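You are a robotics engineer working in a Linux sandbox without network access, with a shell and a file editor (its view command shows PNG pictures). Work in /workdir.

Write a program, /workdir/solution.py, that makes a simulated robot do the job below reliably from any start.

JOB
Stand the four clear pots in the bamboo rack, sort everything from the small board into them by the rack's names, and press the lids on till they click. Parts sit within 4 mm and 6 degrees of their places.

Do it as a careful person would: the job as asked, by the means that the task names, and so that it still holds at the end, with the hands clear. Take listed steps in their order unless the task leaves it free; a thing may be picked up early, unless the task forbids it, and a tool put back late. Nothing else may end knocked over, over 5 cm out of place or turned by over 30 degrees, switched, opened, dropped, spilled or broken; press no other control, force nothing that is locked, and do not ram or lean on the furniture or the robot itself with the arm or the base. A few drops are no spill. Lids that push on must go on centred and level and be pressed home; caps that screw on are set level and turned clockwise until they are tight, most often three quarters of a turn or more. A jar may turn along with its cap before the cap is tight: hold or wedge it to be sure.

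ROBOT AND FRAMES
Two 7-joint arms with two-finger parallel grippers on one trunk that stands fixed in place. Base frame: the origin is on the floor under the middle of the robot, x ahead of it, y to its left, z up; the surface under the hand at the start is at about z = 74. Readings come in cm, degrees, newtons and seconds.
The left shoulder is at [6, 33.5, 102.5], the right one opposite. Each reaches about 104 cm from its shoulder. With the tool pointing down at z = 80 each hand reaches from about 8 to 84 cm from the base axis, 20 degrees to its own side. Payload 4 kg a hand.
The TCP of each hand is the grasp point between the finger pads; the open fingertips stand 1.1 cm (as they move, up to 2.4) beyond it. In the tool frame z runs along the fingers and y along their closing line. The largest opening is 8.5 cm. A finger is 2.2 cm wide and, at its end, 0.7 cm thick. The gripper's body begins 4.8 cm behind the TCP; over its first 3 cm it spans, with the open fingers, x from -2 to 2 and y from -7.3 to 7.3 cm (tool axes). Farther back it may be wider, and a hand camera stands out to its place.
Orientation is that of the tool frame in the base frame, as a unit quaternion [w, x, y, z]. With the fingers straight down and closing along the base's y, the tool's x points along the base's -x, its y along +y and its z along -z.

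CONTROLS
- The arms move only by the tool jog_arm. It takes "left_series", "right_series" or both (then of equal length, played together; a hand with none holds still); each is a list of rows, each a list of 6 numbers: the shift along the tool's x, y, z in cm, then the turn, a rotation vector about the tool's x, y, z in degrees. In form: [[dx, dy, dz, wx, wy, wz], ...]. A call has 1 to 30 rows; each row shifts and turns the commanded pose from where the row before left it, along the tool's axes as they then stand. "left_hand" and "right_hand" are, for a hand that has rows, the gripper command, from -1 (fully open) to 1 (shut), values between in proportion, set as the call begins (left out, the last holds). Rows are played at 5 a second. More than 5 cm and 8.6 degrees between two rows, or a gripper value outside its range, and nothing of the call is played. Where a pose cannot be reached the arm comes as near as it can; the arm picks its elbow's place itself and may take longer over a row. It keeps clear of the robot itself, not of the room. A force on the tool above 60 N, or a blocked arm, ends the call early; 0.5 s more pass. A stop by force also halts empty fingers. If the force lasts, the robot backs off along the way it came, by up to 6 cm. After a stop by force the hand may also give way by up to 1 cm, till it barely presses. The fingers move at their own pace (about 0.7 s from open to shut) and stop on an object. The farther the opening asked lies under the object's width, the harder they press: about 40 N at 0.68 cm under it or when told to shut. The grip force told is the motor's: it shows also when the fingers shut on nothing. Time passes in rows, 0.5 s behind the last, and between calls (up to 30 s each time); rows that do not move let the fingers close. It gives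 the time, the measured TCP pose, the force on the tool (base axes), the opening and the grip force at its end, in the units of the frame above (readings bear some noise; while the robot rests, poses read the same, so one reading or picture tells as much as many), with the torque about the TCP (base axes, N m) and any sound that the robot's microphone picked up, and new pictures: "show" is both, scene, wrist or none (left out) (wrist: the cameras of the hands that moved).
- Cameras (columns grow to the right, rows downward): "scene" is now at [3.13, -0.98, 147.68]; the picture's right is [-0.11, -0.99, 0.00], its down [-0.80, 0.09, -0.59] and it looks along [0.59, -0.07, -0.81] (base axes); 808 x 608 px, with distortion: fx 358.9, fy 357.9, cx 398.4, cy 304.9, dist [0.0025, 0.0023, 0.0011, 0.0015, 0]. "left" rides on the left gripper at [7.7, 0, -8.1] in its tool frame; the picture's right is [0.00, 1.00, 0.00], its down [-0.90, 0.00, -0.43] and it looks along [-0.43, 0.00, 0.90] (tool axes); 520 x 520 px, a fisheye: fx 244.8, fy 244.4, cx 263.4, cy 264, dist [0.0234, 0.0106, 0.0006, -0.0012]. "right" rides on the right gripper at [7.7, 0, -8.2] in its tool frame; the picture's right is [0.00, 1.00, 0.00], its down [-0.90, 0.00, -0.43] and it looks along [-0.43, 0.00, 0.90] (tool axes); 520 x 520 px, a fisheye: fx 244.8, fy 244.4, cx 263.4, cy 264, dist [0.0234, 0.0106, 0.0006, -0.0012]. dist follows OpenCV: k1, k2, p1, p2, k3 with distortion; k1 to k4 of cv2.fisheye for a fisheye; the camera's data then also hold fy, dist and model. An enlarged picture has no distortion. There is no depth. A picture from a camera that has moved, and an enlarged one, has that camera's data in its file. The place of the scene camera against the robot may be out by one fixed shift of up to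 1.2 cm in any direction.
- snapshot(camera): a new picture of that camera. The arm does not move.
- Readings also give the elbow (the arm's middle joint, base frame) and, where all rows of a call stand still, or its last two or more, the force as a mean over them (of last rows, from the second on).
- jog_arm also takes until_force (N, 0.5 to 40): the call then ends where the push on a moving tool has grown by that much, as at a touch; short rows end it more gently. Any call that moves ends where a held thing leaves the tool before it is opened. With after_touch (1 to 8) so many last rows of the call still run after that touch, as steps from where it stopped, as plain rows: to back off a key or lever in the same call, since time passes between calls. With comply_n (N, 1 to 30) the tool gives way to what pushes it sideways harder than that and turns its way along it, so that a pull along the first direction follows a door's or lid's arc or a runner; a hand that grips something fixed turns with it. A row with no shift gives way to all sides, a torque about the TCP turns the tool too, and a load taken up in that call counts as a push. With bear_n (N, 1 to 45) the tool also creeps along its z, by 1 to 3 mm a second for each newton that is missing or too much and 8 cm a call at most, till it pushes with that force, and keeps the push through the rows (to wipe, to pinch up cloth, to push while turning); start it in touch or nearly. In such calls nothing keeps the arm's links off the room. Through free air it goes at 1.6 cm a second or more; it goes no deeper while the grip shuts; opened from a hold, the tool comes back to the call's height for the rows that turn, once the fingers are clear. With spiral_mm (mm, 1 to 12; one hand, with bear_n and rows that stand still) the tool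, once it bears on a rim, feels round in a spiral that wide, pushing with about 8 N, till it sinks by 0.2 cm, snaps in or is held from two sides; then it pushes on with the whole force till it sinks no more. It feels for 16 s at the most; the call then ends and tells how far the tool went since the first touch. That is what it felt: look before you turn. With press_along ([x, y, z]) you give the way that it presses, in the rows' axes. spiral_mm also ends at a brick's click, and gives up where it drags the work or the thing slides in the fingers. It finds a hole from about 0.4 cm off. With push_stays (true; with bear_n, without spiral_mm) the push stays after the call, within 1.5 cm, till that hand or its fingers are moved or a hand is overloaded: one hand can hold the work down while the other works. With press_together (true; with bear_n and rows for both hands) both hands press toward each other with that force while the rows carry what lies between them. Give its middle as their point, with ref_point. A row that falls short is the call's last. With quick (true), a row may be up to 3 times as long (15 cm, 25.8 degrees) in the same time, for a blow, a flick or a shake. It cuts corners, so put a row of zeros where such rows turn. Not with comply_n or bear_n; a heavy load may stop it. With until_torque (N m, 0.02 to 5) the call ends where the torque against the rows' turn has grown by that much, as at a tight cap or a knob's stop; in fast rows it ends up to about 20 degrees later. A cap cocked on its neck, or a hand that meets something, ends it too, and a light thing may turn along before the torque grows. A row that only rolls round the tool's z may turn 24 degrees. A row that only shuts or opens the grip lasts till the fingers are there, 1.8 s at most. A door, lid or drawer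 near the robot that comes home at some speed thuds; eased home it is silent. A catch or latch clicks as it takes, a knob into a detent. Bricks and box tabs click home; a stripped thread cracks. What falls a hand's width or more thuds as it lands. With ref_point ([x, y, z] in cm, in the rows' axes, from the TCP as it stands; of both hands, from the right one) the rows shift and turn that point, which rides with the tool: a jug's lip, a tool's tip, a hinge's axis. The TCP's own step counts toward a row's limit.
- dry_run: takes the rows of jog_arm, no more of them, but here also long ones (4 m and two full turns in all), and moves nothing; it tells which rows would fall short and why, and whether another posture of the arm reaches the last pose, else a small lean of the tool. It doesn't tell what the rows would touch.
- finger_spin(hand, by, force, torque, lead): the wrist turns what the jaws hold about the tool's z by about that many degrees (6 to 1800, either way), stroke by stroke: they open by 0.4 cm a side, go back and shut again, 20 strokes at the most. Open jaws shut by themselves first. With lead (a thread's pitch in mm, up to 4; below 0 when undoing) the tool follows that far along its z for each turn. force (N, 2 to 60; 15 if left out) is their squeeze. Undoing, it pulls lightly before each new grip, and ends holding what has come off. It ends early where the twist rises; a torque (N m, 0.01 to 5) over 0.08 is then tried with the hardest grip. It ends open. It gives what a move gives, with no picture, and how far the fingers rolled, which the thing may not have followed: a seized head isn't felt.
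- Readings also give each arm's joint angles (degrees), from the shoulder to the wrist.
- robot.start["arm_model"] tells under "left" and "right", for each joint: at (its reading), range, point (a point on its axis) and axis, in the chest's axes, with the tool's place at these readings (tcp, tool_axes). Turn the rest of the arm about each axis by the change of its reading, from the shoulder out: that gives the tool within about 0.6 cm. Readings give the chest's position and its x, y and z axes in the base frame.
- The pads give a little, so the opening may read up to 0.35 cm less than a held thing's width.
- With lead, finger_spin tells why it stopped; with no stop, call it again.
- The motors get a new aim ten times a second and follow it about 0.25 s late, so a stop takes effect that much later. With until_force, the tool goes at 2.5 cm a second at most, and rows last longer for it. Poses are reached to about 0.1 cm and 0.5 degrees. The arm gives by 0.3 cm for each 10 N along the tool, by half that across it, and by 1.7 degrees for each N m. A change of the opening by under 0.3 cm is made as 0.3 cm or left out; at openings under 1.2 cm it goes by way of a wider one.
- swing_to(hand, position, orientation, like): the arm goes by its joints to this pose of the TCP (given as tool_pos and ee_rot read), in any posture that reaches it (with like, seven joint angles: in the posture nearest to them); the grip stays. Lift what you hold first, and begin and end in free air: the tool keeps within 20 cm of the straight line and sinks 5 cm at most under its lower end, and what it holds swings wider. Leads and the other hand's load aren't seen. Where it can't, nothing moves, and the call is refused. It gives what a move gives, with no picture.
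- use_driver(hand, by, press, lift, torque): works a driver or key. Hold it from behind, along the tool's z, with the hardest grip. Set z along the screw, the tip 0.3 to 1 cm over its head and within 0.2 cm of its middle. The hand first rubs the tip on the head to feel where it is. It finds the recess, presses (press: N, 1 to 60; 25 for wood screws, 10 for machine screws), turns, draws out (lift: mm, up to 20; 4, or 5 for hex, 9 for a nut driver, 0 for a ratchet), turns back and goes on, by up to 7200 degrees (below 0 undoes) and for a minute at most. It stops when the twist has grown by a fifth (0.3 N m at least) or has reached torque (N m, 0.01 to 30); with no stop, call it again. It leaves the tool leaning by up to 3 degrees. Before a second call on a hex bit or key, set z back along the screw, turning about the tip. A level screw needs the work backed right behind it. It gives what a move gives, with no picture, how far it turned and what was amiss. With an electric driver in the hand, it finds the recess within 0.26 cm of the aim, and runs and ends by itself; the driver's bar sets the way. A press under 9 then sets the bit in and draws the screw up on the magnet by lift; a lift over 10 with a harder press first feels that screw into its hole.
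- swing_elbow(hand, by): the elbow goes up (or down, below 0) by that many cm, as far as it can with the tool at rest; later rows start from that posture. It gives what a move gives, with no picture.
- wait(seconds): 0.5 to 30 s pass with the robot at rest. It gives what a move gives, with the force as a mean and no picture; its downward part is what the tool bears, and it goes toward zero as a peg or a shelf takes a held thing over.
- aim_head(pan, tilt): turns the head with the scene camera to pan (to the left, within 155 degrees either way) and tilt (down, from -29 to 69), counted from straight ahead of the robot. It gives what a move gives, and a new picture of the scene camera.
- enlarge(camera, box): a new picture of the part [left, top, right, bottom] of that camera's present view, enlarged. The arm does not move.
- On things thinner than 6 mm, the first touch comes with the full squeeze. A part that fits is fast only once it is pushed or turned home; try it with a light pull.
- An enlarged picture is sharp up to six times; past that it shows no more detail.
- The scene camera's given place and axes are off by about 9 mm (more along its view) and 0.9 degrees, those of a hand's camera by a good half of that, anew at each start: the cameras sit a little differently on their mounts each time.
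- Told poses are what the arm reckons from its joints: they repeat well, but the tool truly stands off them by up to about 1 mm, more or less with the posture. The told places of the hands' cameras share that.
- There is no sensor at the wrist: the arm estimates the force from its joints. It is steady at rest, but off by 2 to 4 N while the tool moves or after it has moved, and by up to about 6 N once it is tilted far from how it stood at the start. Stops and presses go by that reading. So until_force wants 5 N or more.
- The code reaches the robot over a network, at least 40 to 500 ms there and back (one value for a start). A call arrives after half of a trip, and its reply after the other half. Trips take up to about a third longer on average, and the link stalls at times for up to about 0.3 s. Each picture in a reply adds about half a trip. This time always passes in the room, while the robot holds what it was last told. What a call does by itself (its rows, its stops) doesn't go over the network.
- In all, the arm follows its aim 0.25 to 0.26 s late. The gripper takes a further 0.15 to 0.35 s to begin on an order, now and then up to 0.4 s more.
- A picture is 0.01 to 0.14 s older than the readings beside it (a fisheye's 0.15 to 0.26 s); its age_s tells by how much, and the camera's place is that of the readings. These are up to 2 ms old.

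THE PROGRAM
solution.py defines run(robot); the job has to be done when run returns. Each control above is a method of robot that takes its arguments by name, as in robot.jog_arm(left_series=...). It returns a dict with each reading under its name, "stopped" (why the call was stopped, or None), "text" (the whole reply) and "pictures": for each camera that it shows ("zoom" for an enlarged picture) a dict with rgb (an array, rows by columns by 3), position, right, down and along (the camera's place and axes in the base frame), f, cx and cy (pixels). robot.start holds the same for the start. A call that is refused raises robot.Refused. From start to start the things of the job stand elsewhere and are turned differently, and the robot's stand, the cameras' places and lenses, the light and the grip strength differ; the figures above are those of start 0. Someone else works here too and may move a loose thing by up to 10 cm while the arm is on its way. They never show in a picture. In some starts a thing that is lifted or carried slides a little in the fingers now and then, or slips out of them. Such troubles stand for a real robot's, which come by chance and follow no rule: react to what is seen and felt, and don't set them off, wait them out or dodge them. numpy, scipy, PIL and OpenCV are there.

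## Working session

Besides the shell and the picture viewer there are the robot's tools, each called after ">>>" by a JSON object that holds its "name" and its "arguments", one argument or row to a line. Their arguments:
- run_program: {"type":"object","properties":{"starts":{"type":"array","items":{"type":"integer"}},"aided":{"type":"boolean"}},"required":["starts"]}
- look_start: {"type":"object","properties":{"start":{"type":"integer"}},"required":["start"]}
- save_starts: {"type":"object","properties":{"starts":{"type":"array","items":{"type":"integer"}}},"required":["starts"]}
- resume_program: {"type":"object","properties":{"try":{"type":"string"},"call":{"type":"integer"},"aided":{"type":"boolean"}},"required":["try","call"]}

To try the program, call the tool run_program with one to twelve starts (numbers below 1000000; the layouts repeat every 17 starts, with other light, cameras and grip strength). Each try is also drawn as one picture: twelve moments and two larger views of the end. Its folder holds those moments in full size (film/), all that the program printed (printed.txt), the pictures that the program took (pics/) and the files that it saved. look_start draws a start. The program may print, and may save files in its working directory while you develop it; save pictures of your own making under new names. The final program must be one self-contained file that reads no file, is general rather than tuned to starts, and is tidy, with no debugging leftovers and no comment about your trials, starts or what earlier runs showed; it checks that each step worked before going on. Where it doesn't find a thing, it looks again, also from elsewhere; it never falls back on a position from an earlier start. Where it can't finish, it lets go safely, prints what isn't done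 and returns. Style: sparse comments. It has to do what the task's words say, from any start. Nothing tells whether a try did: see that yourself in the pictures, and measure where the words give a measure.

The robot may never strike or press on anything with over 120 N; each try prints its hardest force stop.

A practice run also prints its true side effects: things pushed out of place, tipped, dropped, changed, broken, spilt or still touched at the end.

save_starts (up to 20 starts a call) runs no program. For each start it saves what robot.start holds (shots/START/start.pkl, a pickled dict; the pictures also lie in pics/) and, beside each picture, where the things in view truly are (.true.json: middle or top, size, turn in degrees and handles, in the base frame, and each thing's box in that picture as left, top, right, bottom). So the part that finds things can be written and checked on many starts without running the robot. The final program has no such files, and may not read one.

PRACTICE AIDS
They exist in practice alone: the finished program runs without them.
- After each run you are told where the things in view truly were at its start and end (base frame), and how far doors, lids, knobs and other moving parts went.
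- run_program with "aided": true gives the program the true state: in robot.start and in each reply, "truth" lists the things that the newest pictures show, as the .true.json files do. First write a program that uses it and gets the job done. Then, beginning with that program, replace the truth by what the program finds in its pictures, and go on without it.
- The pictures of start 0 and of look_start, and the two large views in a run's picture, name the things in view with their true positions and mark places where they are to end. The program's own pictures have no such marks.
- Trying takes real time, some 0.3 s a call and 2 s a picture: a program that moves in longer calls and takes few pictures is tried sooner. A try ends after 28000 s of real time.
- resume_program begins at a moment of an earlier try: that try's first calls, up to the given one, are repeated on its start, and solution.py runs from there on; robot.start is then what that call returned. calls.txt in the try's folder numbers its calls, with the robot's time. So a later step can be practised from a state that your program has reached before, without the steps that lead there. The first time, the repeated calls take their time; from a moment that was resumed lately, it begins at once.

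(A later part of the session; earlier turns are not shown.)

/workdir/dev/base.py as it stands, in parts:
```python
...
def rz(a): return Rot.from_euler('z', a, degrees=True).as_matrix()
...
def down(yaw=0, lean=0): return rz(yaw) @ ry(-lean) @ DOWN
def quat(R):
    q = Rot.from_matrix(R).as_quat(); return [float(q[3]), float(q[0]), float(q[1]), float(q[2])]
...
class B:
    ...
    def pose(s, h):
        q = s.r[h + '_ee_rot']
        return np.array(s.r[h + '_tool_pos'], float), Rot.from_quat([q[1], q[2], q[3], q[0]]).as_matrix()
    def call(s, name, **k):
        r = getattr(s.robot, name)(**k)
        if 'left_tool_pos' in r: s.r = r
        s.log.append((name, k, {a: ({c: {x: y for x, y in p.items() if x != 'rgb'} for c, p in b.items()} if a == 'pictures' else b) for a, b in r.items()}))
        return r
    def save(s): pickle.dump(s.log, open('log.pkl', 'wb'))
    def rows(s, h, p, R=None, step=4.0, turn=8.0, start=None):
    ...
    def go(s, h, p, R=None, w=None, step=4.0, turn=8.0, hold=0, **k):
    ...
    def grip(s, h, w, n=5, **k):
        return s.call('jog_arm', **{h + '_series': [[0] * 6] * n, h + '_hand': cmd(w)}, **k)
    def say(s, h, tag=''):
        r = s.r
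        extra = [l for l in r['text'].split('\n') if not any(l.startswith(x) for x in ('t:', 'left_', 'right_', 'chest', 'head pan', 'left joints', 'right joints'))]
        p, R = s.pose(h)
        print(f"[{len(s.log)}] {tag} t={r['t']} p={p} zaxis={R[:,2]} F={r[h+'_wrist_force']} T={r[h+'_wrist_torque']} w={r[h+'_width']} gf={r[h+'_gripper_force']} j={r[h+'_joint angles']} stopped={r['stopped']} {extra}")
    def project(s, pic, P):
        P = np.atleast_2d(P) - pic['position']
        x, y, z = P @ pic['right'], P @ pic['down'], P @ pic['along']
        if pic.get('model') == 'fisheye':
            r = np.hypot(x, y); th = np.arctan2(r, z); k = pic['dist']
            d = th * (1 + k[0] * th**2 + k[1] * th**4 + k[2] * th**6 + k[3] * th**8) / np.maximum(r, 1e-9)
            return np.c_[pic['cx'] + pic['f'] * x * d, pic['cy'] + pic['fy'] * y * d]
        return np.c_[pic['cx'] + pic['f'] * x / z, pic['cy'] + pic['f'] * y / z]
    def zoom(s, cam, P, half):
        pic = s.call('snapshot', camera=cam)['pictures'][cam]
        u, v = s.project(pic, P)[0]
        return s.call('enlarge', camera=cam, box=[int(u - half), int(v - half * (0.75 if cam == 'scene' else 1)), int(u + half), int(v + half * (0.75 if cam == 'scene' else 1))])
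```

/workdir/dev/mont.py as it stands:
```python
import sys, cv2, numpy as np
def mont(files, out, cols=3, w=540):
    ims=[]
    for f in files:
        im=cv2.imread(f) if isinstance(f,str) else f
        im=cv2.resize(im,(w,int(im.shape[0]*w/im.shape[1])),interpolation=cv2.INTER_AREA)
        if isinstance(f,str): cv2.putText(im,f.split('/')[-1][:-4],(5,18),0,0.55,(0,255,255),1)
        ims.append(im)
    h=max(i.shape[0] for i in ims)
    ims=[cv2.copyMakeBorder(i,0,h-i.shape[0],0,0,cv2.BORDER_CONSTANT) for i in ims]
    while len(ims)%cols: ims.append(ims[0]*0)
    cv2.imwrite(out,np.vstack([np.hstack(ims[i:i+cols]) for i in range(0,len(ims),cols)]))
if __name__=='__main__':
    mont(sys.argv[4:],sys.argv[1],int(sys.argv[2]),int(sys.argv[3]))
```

View /workdir/dev/m0.png

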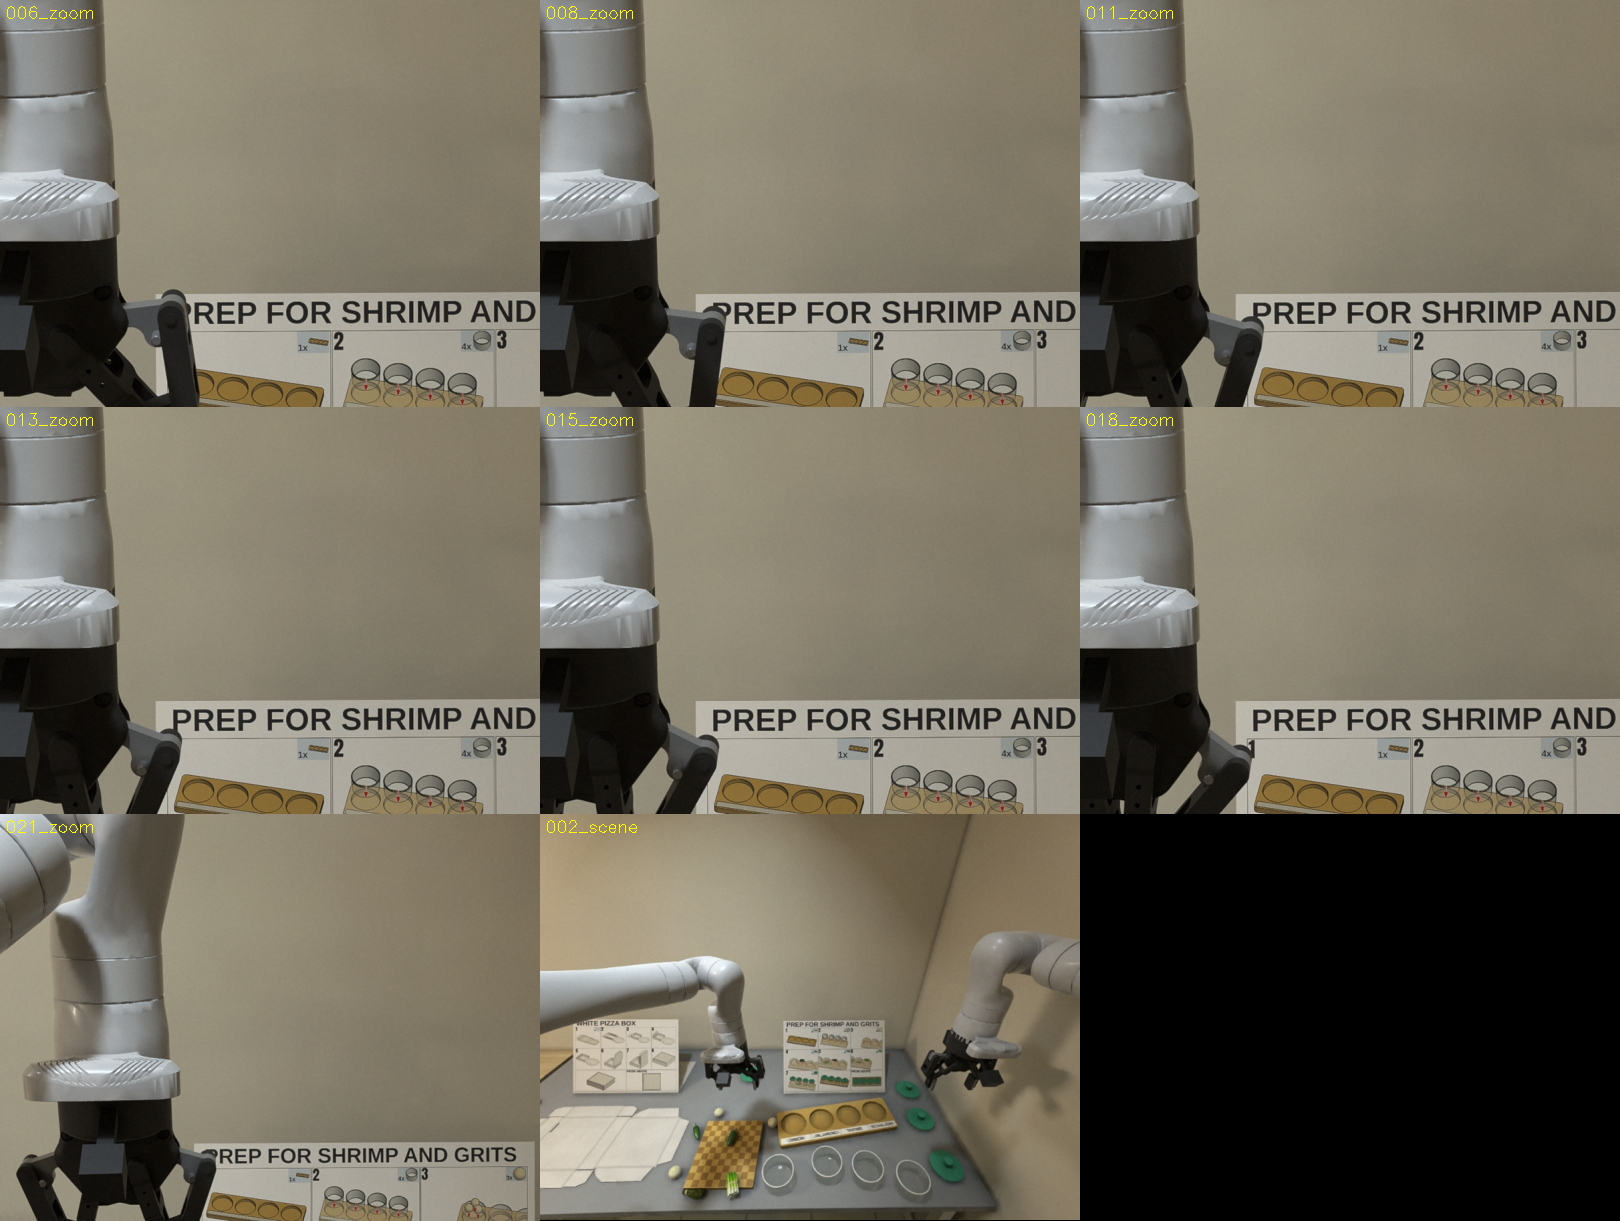

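```bash
cd /workdir; cat > dev/e1.py <<'EOF'
def run(robot):
    b = B(robot)
    b.go('right', [45, -35, 110]); b.say('right')
    r = b.call('aim_head', pan=10, tilt=38)
    b.go('left', [58, 12, 112], down(0, 70)); b.say('left')
    P, R = b.pose('left')
    pic = b.call('snapshot', camera='scene')['pictures']['scene']
    u, v = b.project(pic, P - 3 * R[:,2])[0]
    box = [int(u - 72), int(v - 54), int(u + 72), int(v + 54)]
    for w in (8.5, 4.2, 3.2, 2, 0):
        b.grip('left', w); b.say('left', f'w{w}')
        b.call('enlarge', camera='scene', box=box)
    b.go('left', P, R @ rz(-90), w=4); b.say('left')
    u, v = b.project(pic, P - 9 * R[:,2])[0]
    box = [int(u - 120), int(v - 90), int(u + 120), int(v + 90)]
    b.call('enlarge', camera='scene', box=box)
    b.go('left', [50, 30, 100], down(), w=8.5); b.say('left')
    b.go('right', [44.5, -7.8, 88], down(), show='wrist'); b.say('right')
    b.zoom('right', [44.5, -7.8, 77], 110)
    b.go('right', [62, -9, 88], down(), show='wrist'); b.say('right')
    b.zoom('right', [62, -9, 76], 140)
    b.go('right', [60, -40, 86], down(), show='wrist'); b.say('right')
    b.zoom('right', [61.9, -44.3, 76], 90)
    b.call('aim_head', pan=-25, tilt=40)
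    b.save()
EOF
cat dev/base.py dev/e1.py > solution.py
```

```text
(no output)
```

>>> {"name": "run_program", "arguments": {
  "starts": [0],
  "aided": true
}}

```text
start 0: the program ran to its end; ended at 34 s after 27 calls; force stops 0; side effects: none; picture: runs/005_start0/film.png
truly, at the start (base frame, cm): bamboo prep rack middle [60.9, -12.9, 75.0], turned -80.0 degrees; prep pot middle [42.0, 6.4, 76.7], turned -80.0 degrees; prep pot middle [44.5, -7.8, 76.7], turned -178.0 degrees; prep pot middle [43.0, -19.6, 76.7], turned 93.0 degrees; prep pot middle [40.0, -31.6, 76.7], turned 3.0 degrees; small peeled onion middle [64.5, 30.3, 75.6], turned 104.0 degrees; small peeled onion middle [43.8, 37.2, 75.6], turned 28.0 degrees; small peeled onion middle [60.0, 9.9, 75.5], turned 70.0 degrees; small jalapeno middle [57.0, 35.8, 75.1], turned -157.0 degrees; small jalapeno middle [54.0, 22.7, 76.4], turned 123.0 degrees; thyme bunch middle [38.4, 29.8, 74.9], turned -142.0 degrees; scallion bunch middle [39.8, 19.2, 76.4], turned -26.0 degrees; prep pot lid middle [45.3, -45.3, 75.6], turned -107.0 degrees; prep pot lid middle [61.9, -44.3, 75.6], turned 74.0 degrees; prep pot lid middle [76.1, -45.3, 75.6], turned 167.0 degrees; prep pot lid middle [85.2, 21.9, 75.6], turned -103.0 degrees
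truly, at the end (base frame, cm): bamboo prep rack middle [60.9, -12.9, 75.0], turned -80.0 degrees; prep pot middle [42.0, 6.4, 76.7], turned -80.0 degrees; prep pot middle [44.5, -7.8, 76.7], turned -178.0 degrees; prep pot middle [43.0, -19.6, 76.7], turned 93.0 degrees; prep pot middle [40.0, -31.6, 76.7], turned 3.0 degrees; small peeled onion middle [64.5, 30.3, 75.6], turned 104.0 degrees; small peeled onion middle [43.8, 37.2, 75.6], turned 28.0 degrees; small peeled onion middle [60.0, 9.9, 75.5], turned 70.0 degrees; small jalapeno middle [57.0, 35.8, 75.1], turned -157.0 degrees; small jalapeno middle [54.0, 22.7, 76.4], turned 123.0 degrees; thyme bunch middle [38.4, 29.8, 74.9], turned -142.0 degrees; scallion bunch middle [39.8, 19.2, 76.4], turned -26.0 degrees; prep pot lid middle [45.3, -45.3, 75.6], turned -107.0 degrees; prep pot lid middle [61.9, -44.3, 75.6], turned 74.0 degrees; prep pot lid middle [76.1, -45.3, 75.6], turned 167.0 degrees; prep pot lid middle [85.2, 21.9, 75.6], turned -103.0 degrees
[1]  t=1.8 p=[ 44.99 -34.98 110.04] zaxis=[ 0.  0. -1.] F=[0.1, 1.4, -0.2] T=[-0.11, 0.2, -0.17] w=8.51 gf=0.1 j=[-40.4, 16.1, -50.1, 83.6, 12.2, 85.7, 170.5] stopped=None []
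[3]  t=5.9 p=[ 57.96  12.02 112.04] zaxis=[ 0.94  0.   -0.34] F=[-1.3, -0.2, -1.3] T=[-0.05, 0.06, 0.49] w=8.51 gf=0.0 j=[19.6, 12.7, -27.0, 120.7, 108.1, 48.2, 51.2] stopped=None []
[5] w8.5 t=7.5 p=[ 57.97  12.   112.04] zaxis=[ 0.94  0.   -0.34] F=[-1.6, -0.1, -1.6] T=[-0.04, -0.02, 0.53] w=8.51 gf=0.0 j=[19.6, 12.8, -27.0, 120.7, 108.2, 48.5, 51.1] stopped=None []
[7] w4.2 t=9.8 p=[ 57.97  12.01 112.04] zaxis=[ 0.94  0.   -0.34] F=[-1.6, -0.1, -1.5] T=[-0.04, -0.01, 0.52] w=4.23 gf=0.1 j=[19.6, 12.8, -27.0, 120.7, 108.2, 48.5, 51.1] stopped=None []
[9] w3.2 t=11.9 p=[ 57.97  12.01 112.04] zaxis=[ 0.94  0.   -0.34] F=[-1.6, 0.0, -1.6] T=[-0.04, -0.02, 0.52] w=3.25 gf=0.0 j=[19.6, 12.8, -27.0, 120.7, 108.2, 48.5, 51.1] stopped=None []
[11] w2 t=14.4 p=[ 57.97  12.01 112.04] zaxis=[ 0.94  0.   -0.34] F=[-1.5, 0.0, -1.5] T=[-0.03, 0.0, 0.52] w=2.04 gf=0.1 j=[19.6, 12.8, -27.0, 120.7, 108.2, 48.5, 51.1] stopped=None []
[13] w0 t=16.4 p=[ 57.97  12.01 112.04] zaxis=[ 0.94  0.   -0.34] F=[-1.6, 0.1, -1.5] T=[-0.05, 0.0, 0.51] w=0.0 gf=29.0 j=[19.6, 12.8, -27.0, 120.7, 108.2, 48.5, 51.1] stopped=None []
[15]  t=19.5 p=[ 57.96  12.   112.03] zaxis=[ 0.94  0.   -0.34] F=[-0.1, -0.8, 0.0] T=[0.06, 0.09, 0.5] w=4.0 gf=0.1 j=[14.8, 13.3, -32.5, 120.6, 108.4, 49.4, -38.5] stopped=None []
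[17]  t=25.0 p=[ 50.15  30.08 100.08] zaxis=[-0. -0. -1.] F=[0.4, 0.1, 1.9] T=[0.15, -0.2, 0.22] w=8.51 gf=0.1 j=[-37.8, 39.4, -73.8, 88.0, 38.0, 81.4, 142.0] stopped=None []
[18]  t=27.5 p=[44.5  -7.77 87.88] zaxis=[-0. -0. -1.] F=[0.9, -0.7, 0.4] T=[0.09, 0.09, 0.04] w=8.51 gf=0.0 j=[6.9, 37.9, -41.5, 97.0, 29.3, 56.5, 120.9] stopped=None []
[21]  t=29.3 p=[61.97 -8.99 87.98] zaxis=[-0.  0. -1.] F=[0.7, -0.1, -0.8] T=[-0.05, 0.2, -0.02] w=8.51 gf=0.1 j=[6.9, 54.4, -38.7, 61.2, 31.7, 74.1, 138.4] stopped=None []
[24]  t=32.7 p=[ 60.06 -39.45  86.03] zaxis=[ 0.  0. -1.] F=[2.4, 0.3, -0.5] T=[0.01, 0.42, 0.01] w=8.51 gf=0.1 j=[-27.2, 47.7, -38.0, 80.0, 30.8, 62.7, 164.5] stopped=stopped in row 8 (right hand): the arm was blocked (upper arm on something outside); the commanded pose is now the measured one ['the right upper arm leant on something, up to 25 N', 'stops so far: 1', 'stopped in row 8 (right hand): the arm was blocked (upper arm on something outside); the commanded pose is now the measured one']
```

```bash
cd /workdir; ls runs/005_start0/pics/*.png | tr '\n' ' '; python3 - <<'EOF'
import pickle
L=pickle.load(open('runs/005_start0/log.pkl','rb'))
for i,(n,k,r) in enumerate(L):
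    if n=='jog_arm': print(i+1,r['right_elbow'],r['left_elbow'])
EOF
python3 dev/mont.py dev/m0.png 3 540 $(ls runs/005_start0/pics/*zoom.png | head -6)
python3 dev/mont.py dev/m1.png 3 520 runs/005_start0/pics/0[12]*right.png $(ls runs/005_start0/pics/*zoom.png | tail -3)
```

```text
runs/005_start0/pics/000_left.png runs/005_start0/pics/000_right.png runs/005_start0/pics/000_scene.png runs/005_start0/pics/002_scene.png runs/005_start0/pics/004_scene.png runs/005_start0/pics/006_zoom.png runs/005_start0/pics/008_zoom.png runs/005_start0/pics/011_zoom.png runs/005_start0/pics/013_zoom.png runs/005_start0/pics/015_zoom.png runs/005_start0/pics/018_zoom.png runs/005_start0/pics/021_right.png runs/005_start0/pics/022_right.png runs/005_start0/pics/023_zoom.png runs/005_start0/pics/024_right.png runs/005_start0/pics/025_right.png runs/005_start0/pics/026_zoom.png runs/005_start0/pics/027_right.png runs/005_start0/pics/029_right.png runs/005_start0/pics/030_zoom.png runs/005_start0/pics/031_scene.png 1 [13.98, -40.88, 143.0] [26.6, 35.01, 139.1]
3 [14.21, -40.92, 143.0] [14.6, 30.61, 143.63]
5 [14.21, -40.92, 143.0] [14.7, 30.51, 143.61]
7 [14.21, -40.92, 143.0] [14.7, 30.51, 143.61]
9 [14.21, -40.92, 143.0] [14.7, 30.51, 143.61]
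11 [14.21, -40.92, 143.0] [14.7, 30.51, 143.61]
13 [14.21, -40.92, 143.0] [14.7, 30.51, 143.61]
15 [14.21, -40.92, 143.0] [15.22, 31.2, 143.51]
17 [14.11, -40.91, 143.01] [26.11, 49.88, 135.4]
18 [31.39, -30.61, 135.99] [26.08, 49.8, 135.41]
21 [39.81, -29.61, 127.31] [26.08, 49.8, 135.41]
24 [33.1, -47.71, 131.11] [26.08, 49.8, 135.41]
```

View /workdir/dev/m0.png

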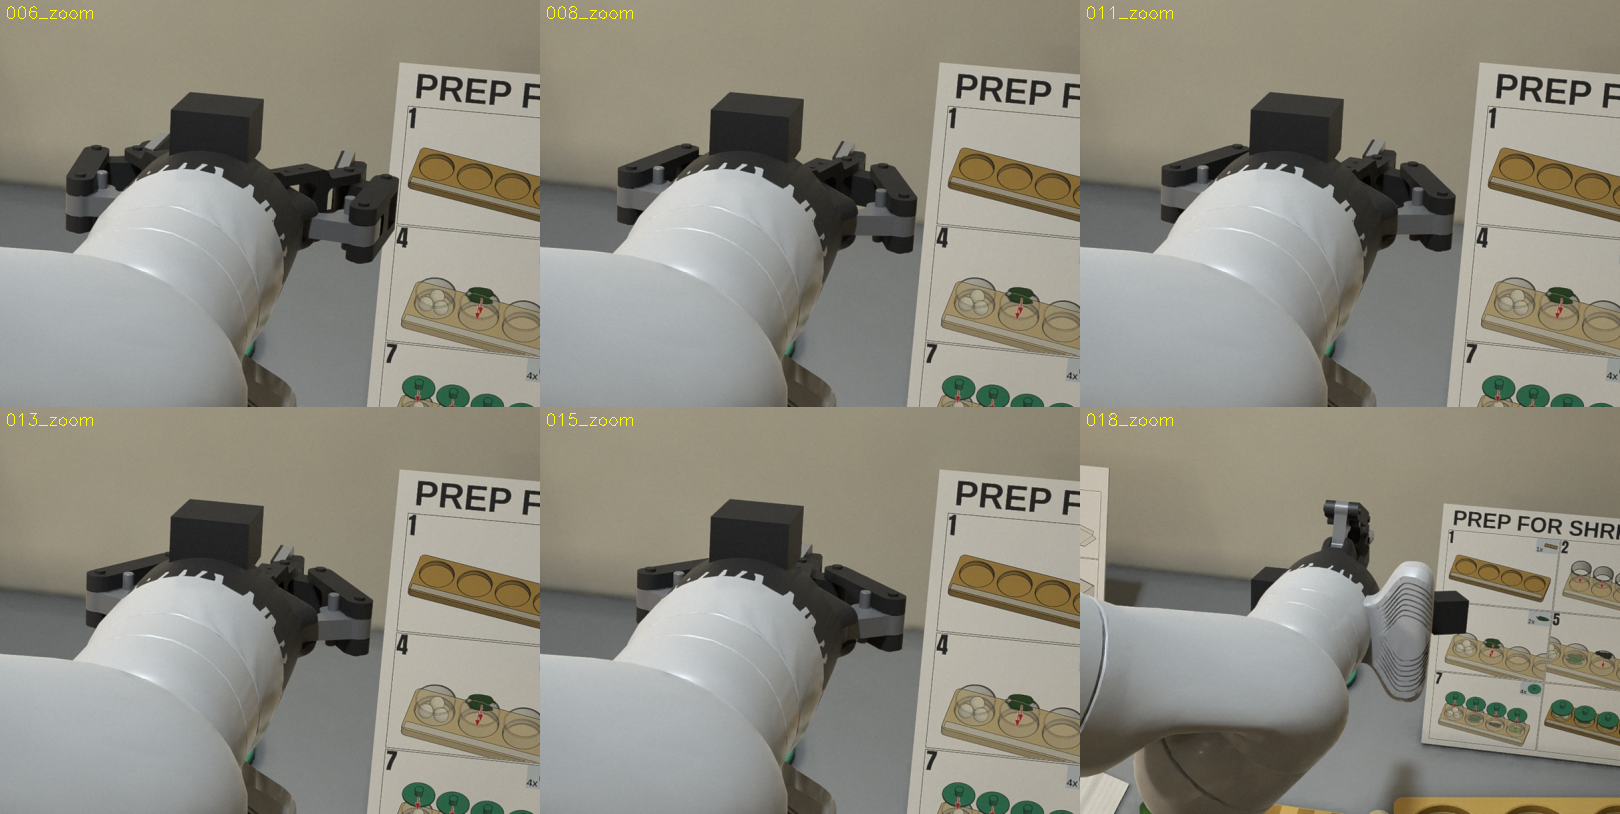

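View /workdir/dev/m1.png

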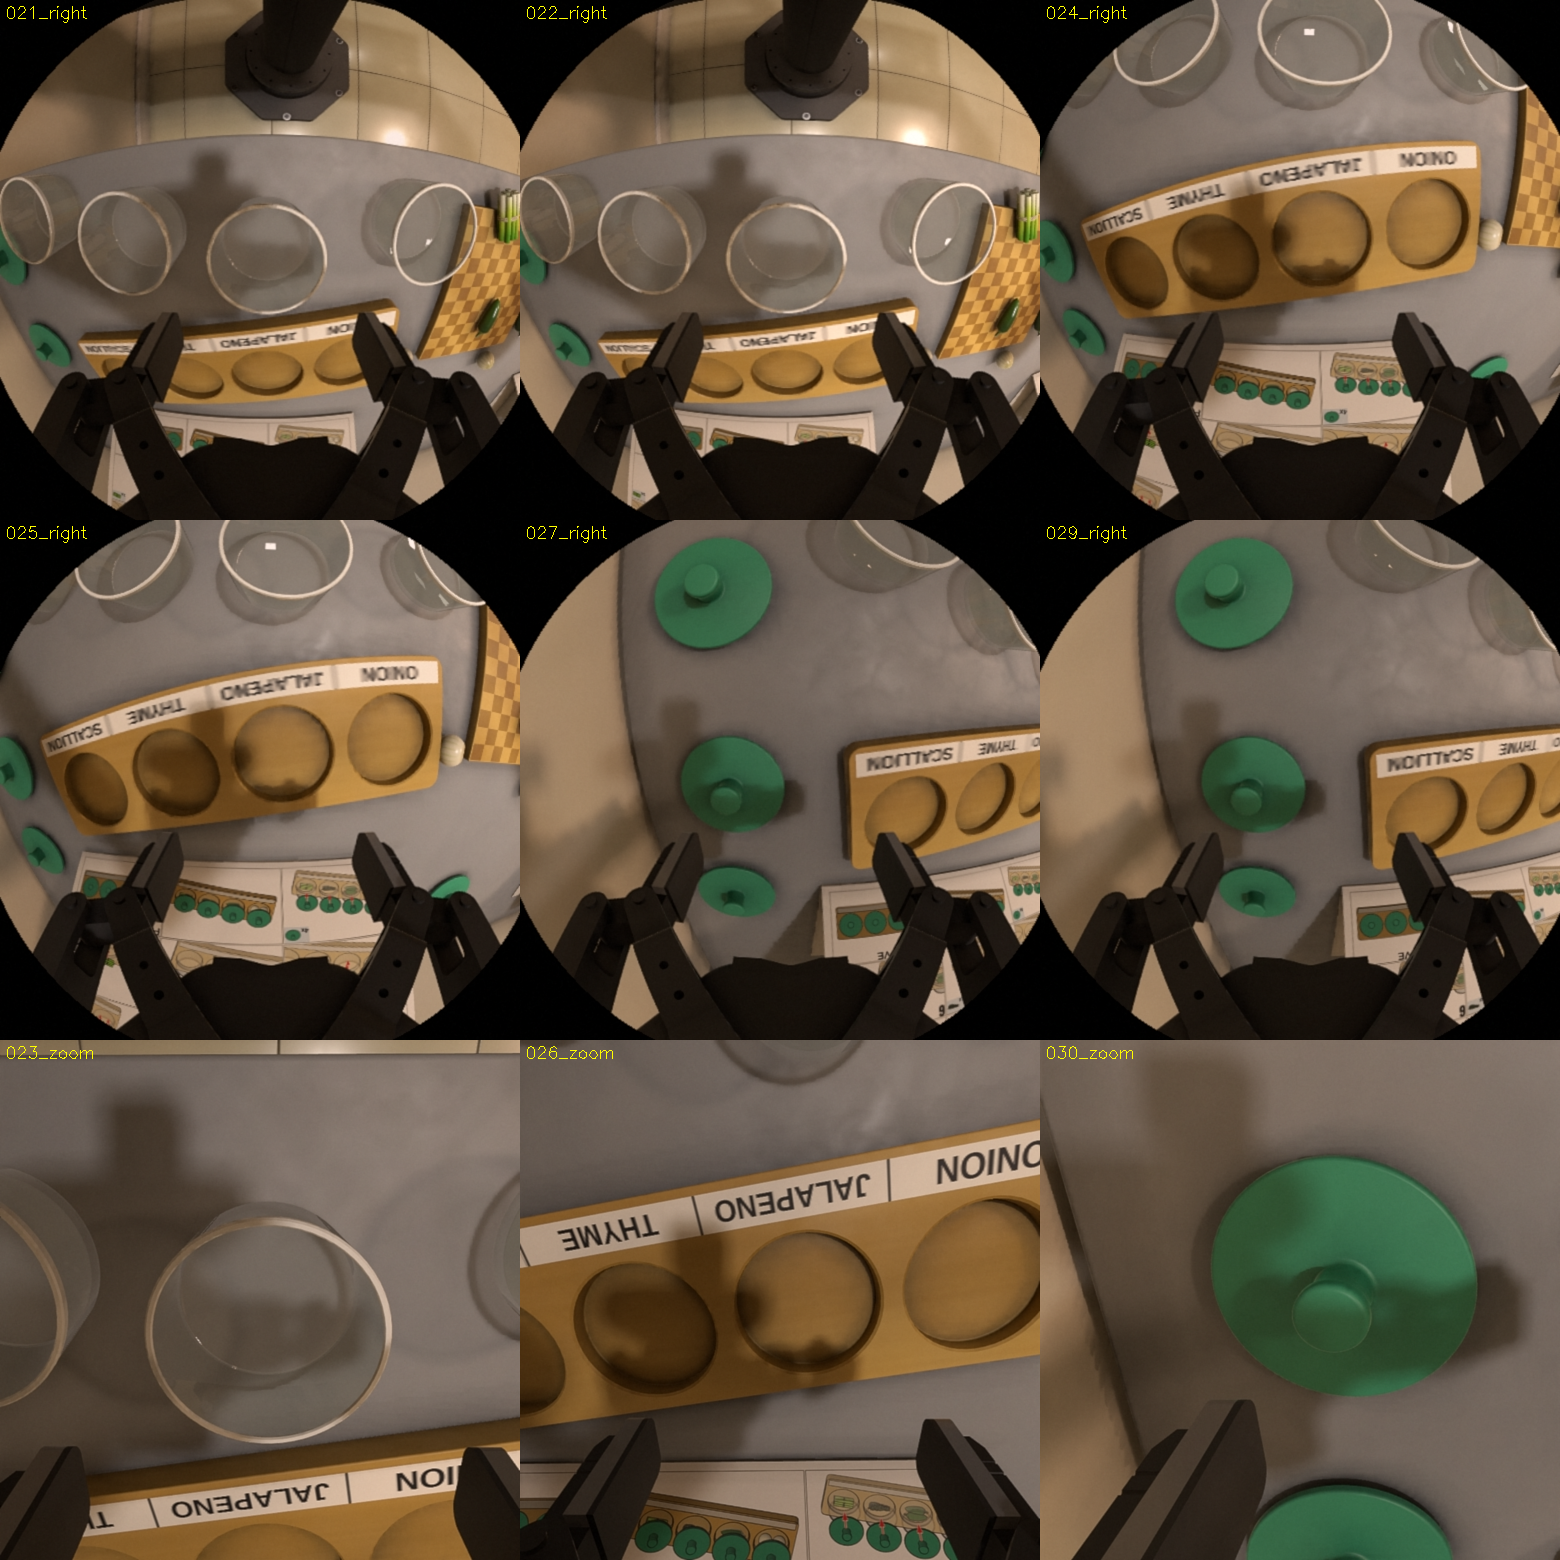

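```bash
cd /workdir; cat > dev/e1.py <<'EOF'
def run(robot):
    b = B(robot)
    r = b.call('swing_elbow', hand='right', by=5); b.say('right'); print(r['right_elbow'])
    b.go('right', [45, -30, 110]); b.say('right'); print(b.r['right_elbow'])
    r = b.call('aim_head', pan=0, tilt=45)
    R0 = np.c_[[-0.707,0,0.707],[0.707,0,0.707],[0,1,0]]
    R0 = np.c_[[0.707,0,-0.707],[0.707,0,0.707],[0,-1,0]]
    x = np.array([-0.7071,0,0.7071]); z = np.array([0,-1.,0]); R0 = np.c_[x, np.cross(z,x), z]
    print(b.call('dry_run', left_series=b.rows('left', [45,-4,106], R0, step=100, turn=100))['text'])
    r = b.call('swing_to', hand='left', position=[45,-4,106], orientation=quat(R0)); b.say('left')
    P, R = b.pose('left')
    pic = b.call('snapshot', camera='scene')['pictures']['scene']
    u, v = b.project(pic, P - 3 * R[:,2])[0]
    box = [int(u - 72), int(v - 54), int(u + 72), int(v + 54)]
    for w in (8.5, 4.2, 3.2, 2, 0):
        b.grip('left', w); b.say('left', f'w{w}')
        b.call('enlarge', camera='scene', box=box)
    b.go('left', P, R @ rz(-90), w=4); b.say('left')
    u, v = b.project(pic, P - 11 * R[:,2])[0]
    box = [int(u - 120), int(v - 90), int(u + 120), int(v + 90)]
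    b.call('enlarge', camera='scene', box=box)
    b.save()
EOF
cat dev/base.py dev/e1.py > solution.py
cat > dev/cam.py <<'EOF'
import numpy as np, cv2, json, pickle
def project(pic, P):
    P = np.asarray(P,float) - np.array(pic['position'])
    x, y, z = P @ np.array(pic['right']), P @ np.array(pic['down']), P @ np.array(pic['along'])
    fy=pic.get('fy',pic['f'])
    if pic.get('model') == 'fisheye':
        r = np.hypot(x, y); th = np.arctan2(r, z); k = pic['dist']
        d = th * (1 + k[0] * th**2 + k[1] * th**4 + k[2] * th**6 + k[3] * th**8) / np.maximum(r, 1e-9)
        return np.stack([pic['cx'] + pic['f'] * x * d, pic['cy'] + fy * y * d],-1)
    z=np.maximum(z,1e-3); x,y=x/z,y/z
    if 'dist' in pic:
        k1,k2,p1,p2,k3=pic['dist']; r2=x*x+y*y; g=1+k1*r2+k2*r2**2+k3*r2**3
        x,y=x*g+2*p1*x*y+p2*(r2+2*x*x), y*g+p1*(r2+2*y*y)+2*p2*x*y
    return np.stack([pic['cx'] + pic['f'] * x, pic['cy'] + fy * y],-1)
def load(path):
    p=json.load(open(path[:-4]+'.json')); p['rgb']=cv2.imread(path)[...,::-1].copy(); return p
def ortho(pic,O,U,V,nu,nv):
    g=np.array(O)+np.arange(nu)[None,:,None]*np.array(U)+np.arange(nv)[:,None,None]*np.array(V)
    m=project(pic,g).astype(np.float32)
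    return cv2.remap(pic['rgb'],m[...,0],m[...,1],cv2.INTER_LINEAR)
EOF
python3 - <<'EOF'
import sys; sys.path.insert(0,'dev')
from cam import *
from mont import mont
ims=[]
for s in range(17):
    p=pickle.load(open(f'shots/{s}/start.pkl','rb'))['pictures']['scene']
    im=ortho(p,[120,70,74],[0,-.25,0],[-.25,0,0],560,400)[...,::-1].copy()
    for x in range(30,120,10): cv2.line(im,(0,(120-x)*4),(8,(120-x)*4),(0,0,255)); cv2.putText(im,str(x),(9,(120-x)*4+4),0,0.35,(0,0,255))
    for y in range(-60,70,10): cv2.line(im,((70-y)*4,392),((70-y)*4,400),(0,0,255)); cv2.putText(im,str(y),((70-y)*4-10,388),0,0.35,(0,0,255))
    cv2.line(im,(500,0),(500,400),(0,255,255))
    cv2.putText(im,str(s),(40,25),0,0.9,(0,0,255),2)
    ims.append(im)
mont(ims[:9],'dev/m0.png',3,560); mont(ims[9:],'dev/m1.png',3,560)
EOF
```

```text
(no output)
```

>>> {"name": "run_program", "arguments": {
  "starts": [0]
}}

```text
start 0: the program ran to its end; ended at 32 s after 18 calls; force stops 0; side effects: none; picture: runs/006_start0/film.png
truly, at the start (base frame, cm): bamboo prep rack middle [60.9, -12.9, 75.0], turned -80.0 degrees; prep pot middle [42.0, 6.4, 76.7], turned -80.0 degrees; prep pot middle [44.5, -7.8, 76.7], turned -178.0 degrees; prep pot middle [43.0, -19.6, 76.7], turned 93.0 degrees; prep pot middle [40.0, -31.6, 76.7], turned 3.0 degrees; small peeled onion middle [64.5, 30.3, 75.6], turned 104.0 degrees; small peeled onion middle [43.8, 37.2, 75.6], turned 28.0 degrees; small peeled onion middle [60.0, 9.9, 75.5], turned 70.0 degrees; small jalapeno middle [57.0, 35.8, 75.1], turned -157.0 degrees; small jalapeno middle [54.0, 22.7, 76.4], turned 123.0 degrees; thyme bunch middle [38.4, 29.8, 74.9], turned -142.0 degrees; scallion bunch middle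 [39.8, 19.2, 76.4], turned -26.0 degrees; prep pot lid middle [45.3, -45.3, 75.6], turned -107.0 degrees; prep pot lid middle [61.9, -44.3, 75.6], turned 74.0 degrees; prep pot lid middle [76.1, -45.3, 75.6], turned 167.0 degrees; prep pot lid middle [85.2, 21.9, 75.6], turned -103.0 degrees
truly, at the end (base frame, cm): bamboo prep rack middle [60.9, -12.9, 75.0], turned -80.0 degrees; prep pot middle [42.0, 6.4, 76.7], turned -80.0 degrees; prep pot middle [44.5, -7.8, 76.7], turned -178.0 degrees; prep pot middle [43.0, -19.6, 76.7], turned 93.0 degrees; prep pot middle [40.0, -31.6, 76.7], turned 3.0 degrees; small peeled onion middle [64.5, 30.3, 75.6], turned 104.0 degrees; small peeled onion middle [43.8, 37.2, 75.6], turned 28.0 degrees; small peeled onion middle [60.0, 9.9, 75.5], turned 70.0 degrees; small jalapeno middle [57.0, 35.8, 75.1], turned -157.0 degrees; small jalapeno middle [54.0, 22.7, 76.4], turned 123.0 degrees; thyme bunch middle [38.4, 29.8, 74.9], turned -142.0 degrees; scallion bunch middle [39.8, 19.2, 76.4], turned -26.0 degrees; prep pot lid middle [45.3, -45.3, 75.6], turned -107.0 degrees; prep pot lid middle [61.9, -44.3, 75.6], turned 74.0 degrees; prep pot lid middle [76.1, -45.3, 75.6], turned 167.0 degrees; prep pot lid middle [85.2, 21.9, 75.6], turned -103.0 degrees
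[1]  t=1.4 p=[ 51.19 -18.31  99.35] zaxis=[ 0. -0. -1.] F=[0.4, 0.5, 1.1] T=[-0.08, 0.07, 0.09] w=8.51 gf=0.1 j=[0.0, 27.8, -28.0, 83.4, 13.3, 71.9, 150.6] stopped=None ['right hand out of reach, approached as far as the arm can: row 1']
[25.4, -33.6, 139.81]
[2]  t=3.0 p=[ 44.98 -29.98 109.96] zaxis=[ 0.  0. -1.] F=[-0.7, 0.5, -0.1] T=[-0.07, 0.08, -0.19] w=8.51 gf=0.0 j=[-18.0, 12.5, -28.3, 84.1, 5.8, 84.7, 169.7] stopped=None []
[14.2, -36.29, 143.6]
every row is in reach
[5]  t=20.1 p=[ 44.97  -4.02 105.99] zaxis=[ 0. -1.  0.] F=[1.2, -1.0, 0.5] T=[0.13, 0.06, 0.19] w=8.51 gf=0.0 j=[-17.2, 47.3, -38.2, 116.0, -89.8, 61.1, -156.0] stopped=None []
[7] w8.5 t=21.8 p=[ 44.97  -4.02 105.99] zaxis=[ 0. -1.  0.] F=[1.2, -1.0, 0.4] T=[0.13, 0.07, 0.19] w=8.51 gf=0.0 j=[-17.2, 47.3, -38.2, 116.0, -89.8, 61.1, -156.0] stopped=None []
[9] w4.2 t=24.1 p=[ 44.97  -4.01 105.99] zaxis=[ 0. -1.  0.] F=[1.2, -1.0, 0.5] T=[0.14, 0.07, 0.2] w=4.23 gf=0.1 j=[-17.2, 47.3, -38.2, 116.0, -89.8, 61.1, -156.0] stopped=None []
[11] w3.2 t=26.1 p=[ 44.97  -4.01 105.99] zaxis=[ 0. -1.  0.] F=[1.3, -1.0, 0.4] T=[0.13, 0.07, 0.18] w=3.25 gf=0.0 j=[-17.2, 47.3, -38.2, 116.0, -89.8, 61.1, -156.0] stopped=None []
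[13] w2 t=28.6 p=[ 44.97  -4.01 105.99] zaxis=[ 0. -1.  0.] F=[1.3, -1.0, 0.5] T=[0.14, 0.06, 0.17] w=2.04 gf=0.0 j=[-17.2, 47.3, -38.2, 116.0, -89.8, 61.1, -156.0] stopped=None []
[15] w0 t=30.6 p=[ 44.97  -4.01 105.99] zaxis=[ 0. -1.  0.] F=[1.3, -1.0, 0.5] T=[0.13, 0.06, 0.18] w=0.0 gf=29.0 j=[-17.2, 47.3, -38.2, 116.0, -89.8, 61.1, -156.0] stopped=None []
[17]  t=31.9 p=[ 44.98  -4.01 106.09] zaxis=[ 0. -1. -0.] F=[0.9, -1.6, -0.6] T=[-0.27, 0.2, 0.13] w=4.0 gf=0.0 j=[-19.8, 48.9, -42.5, 115.8, -88.5, 57.6, -175.8] stopped=None ['left hand out of reach, approached as far as the arm can: row 3 (row 3: joint 7 at its end (1 is at the shoulder); short by 0.1 cm and 3.0 degrees)']
```

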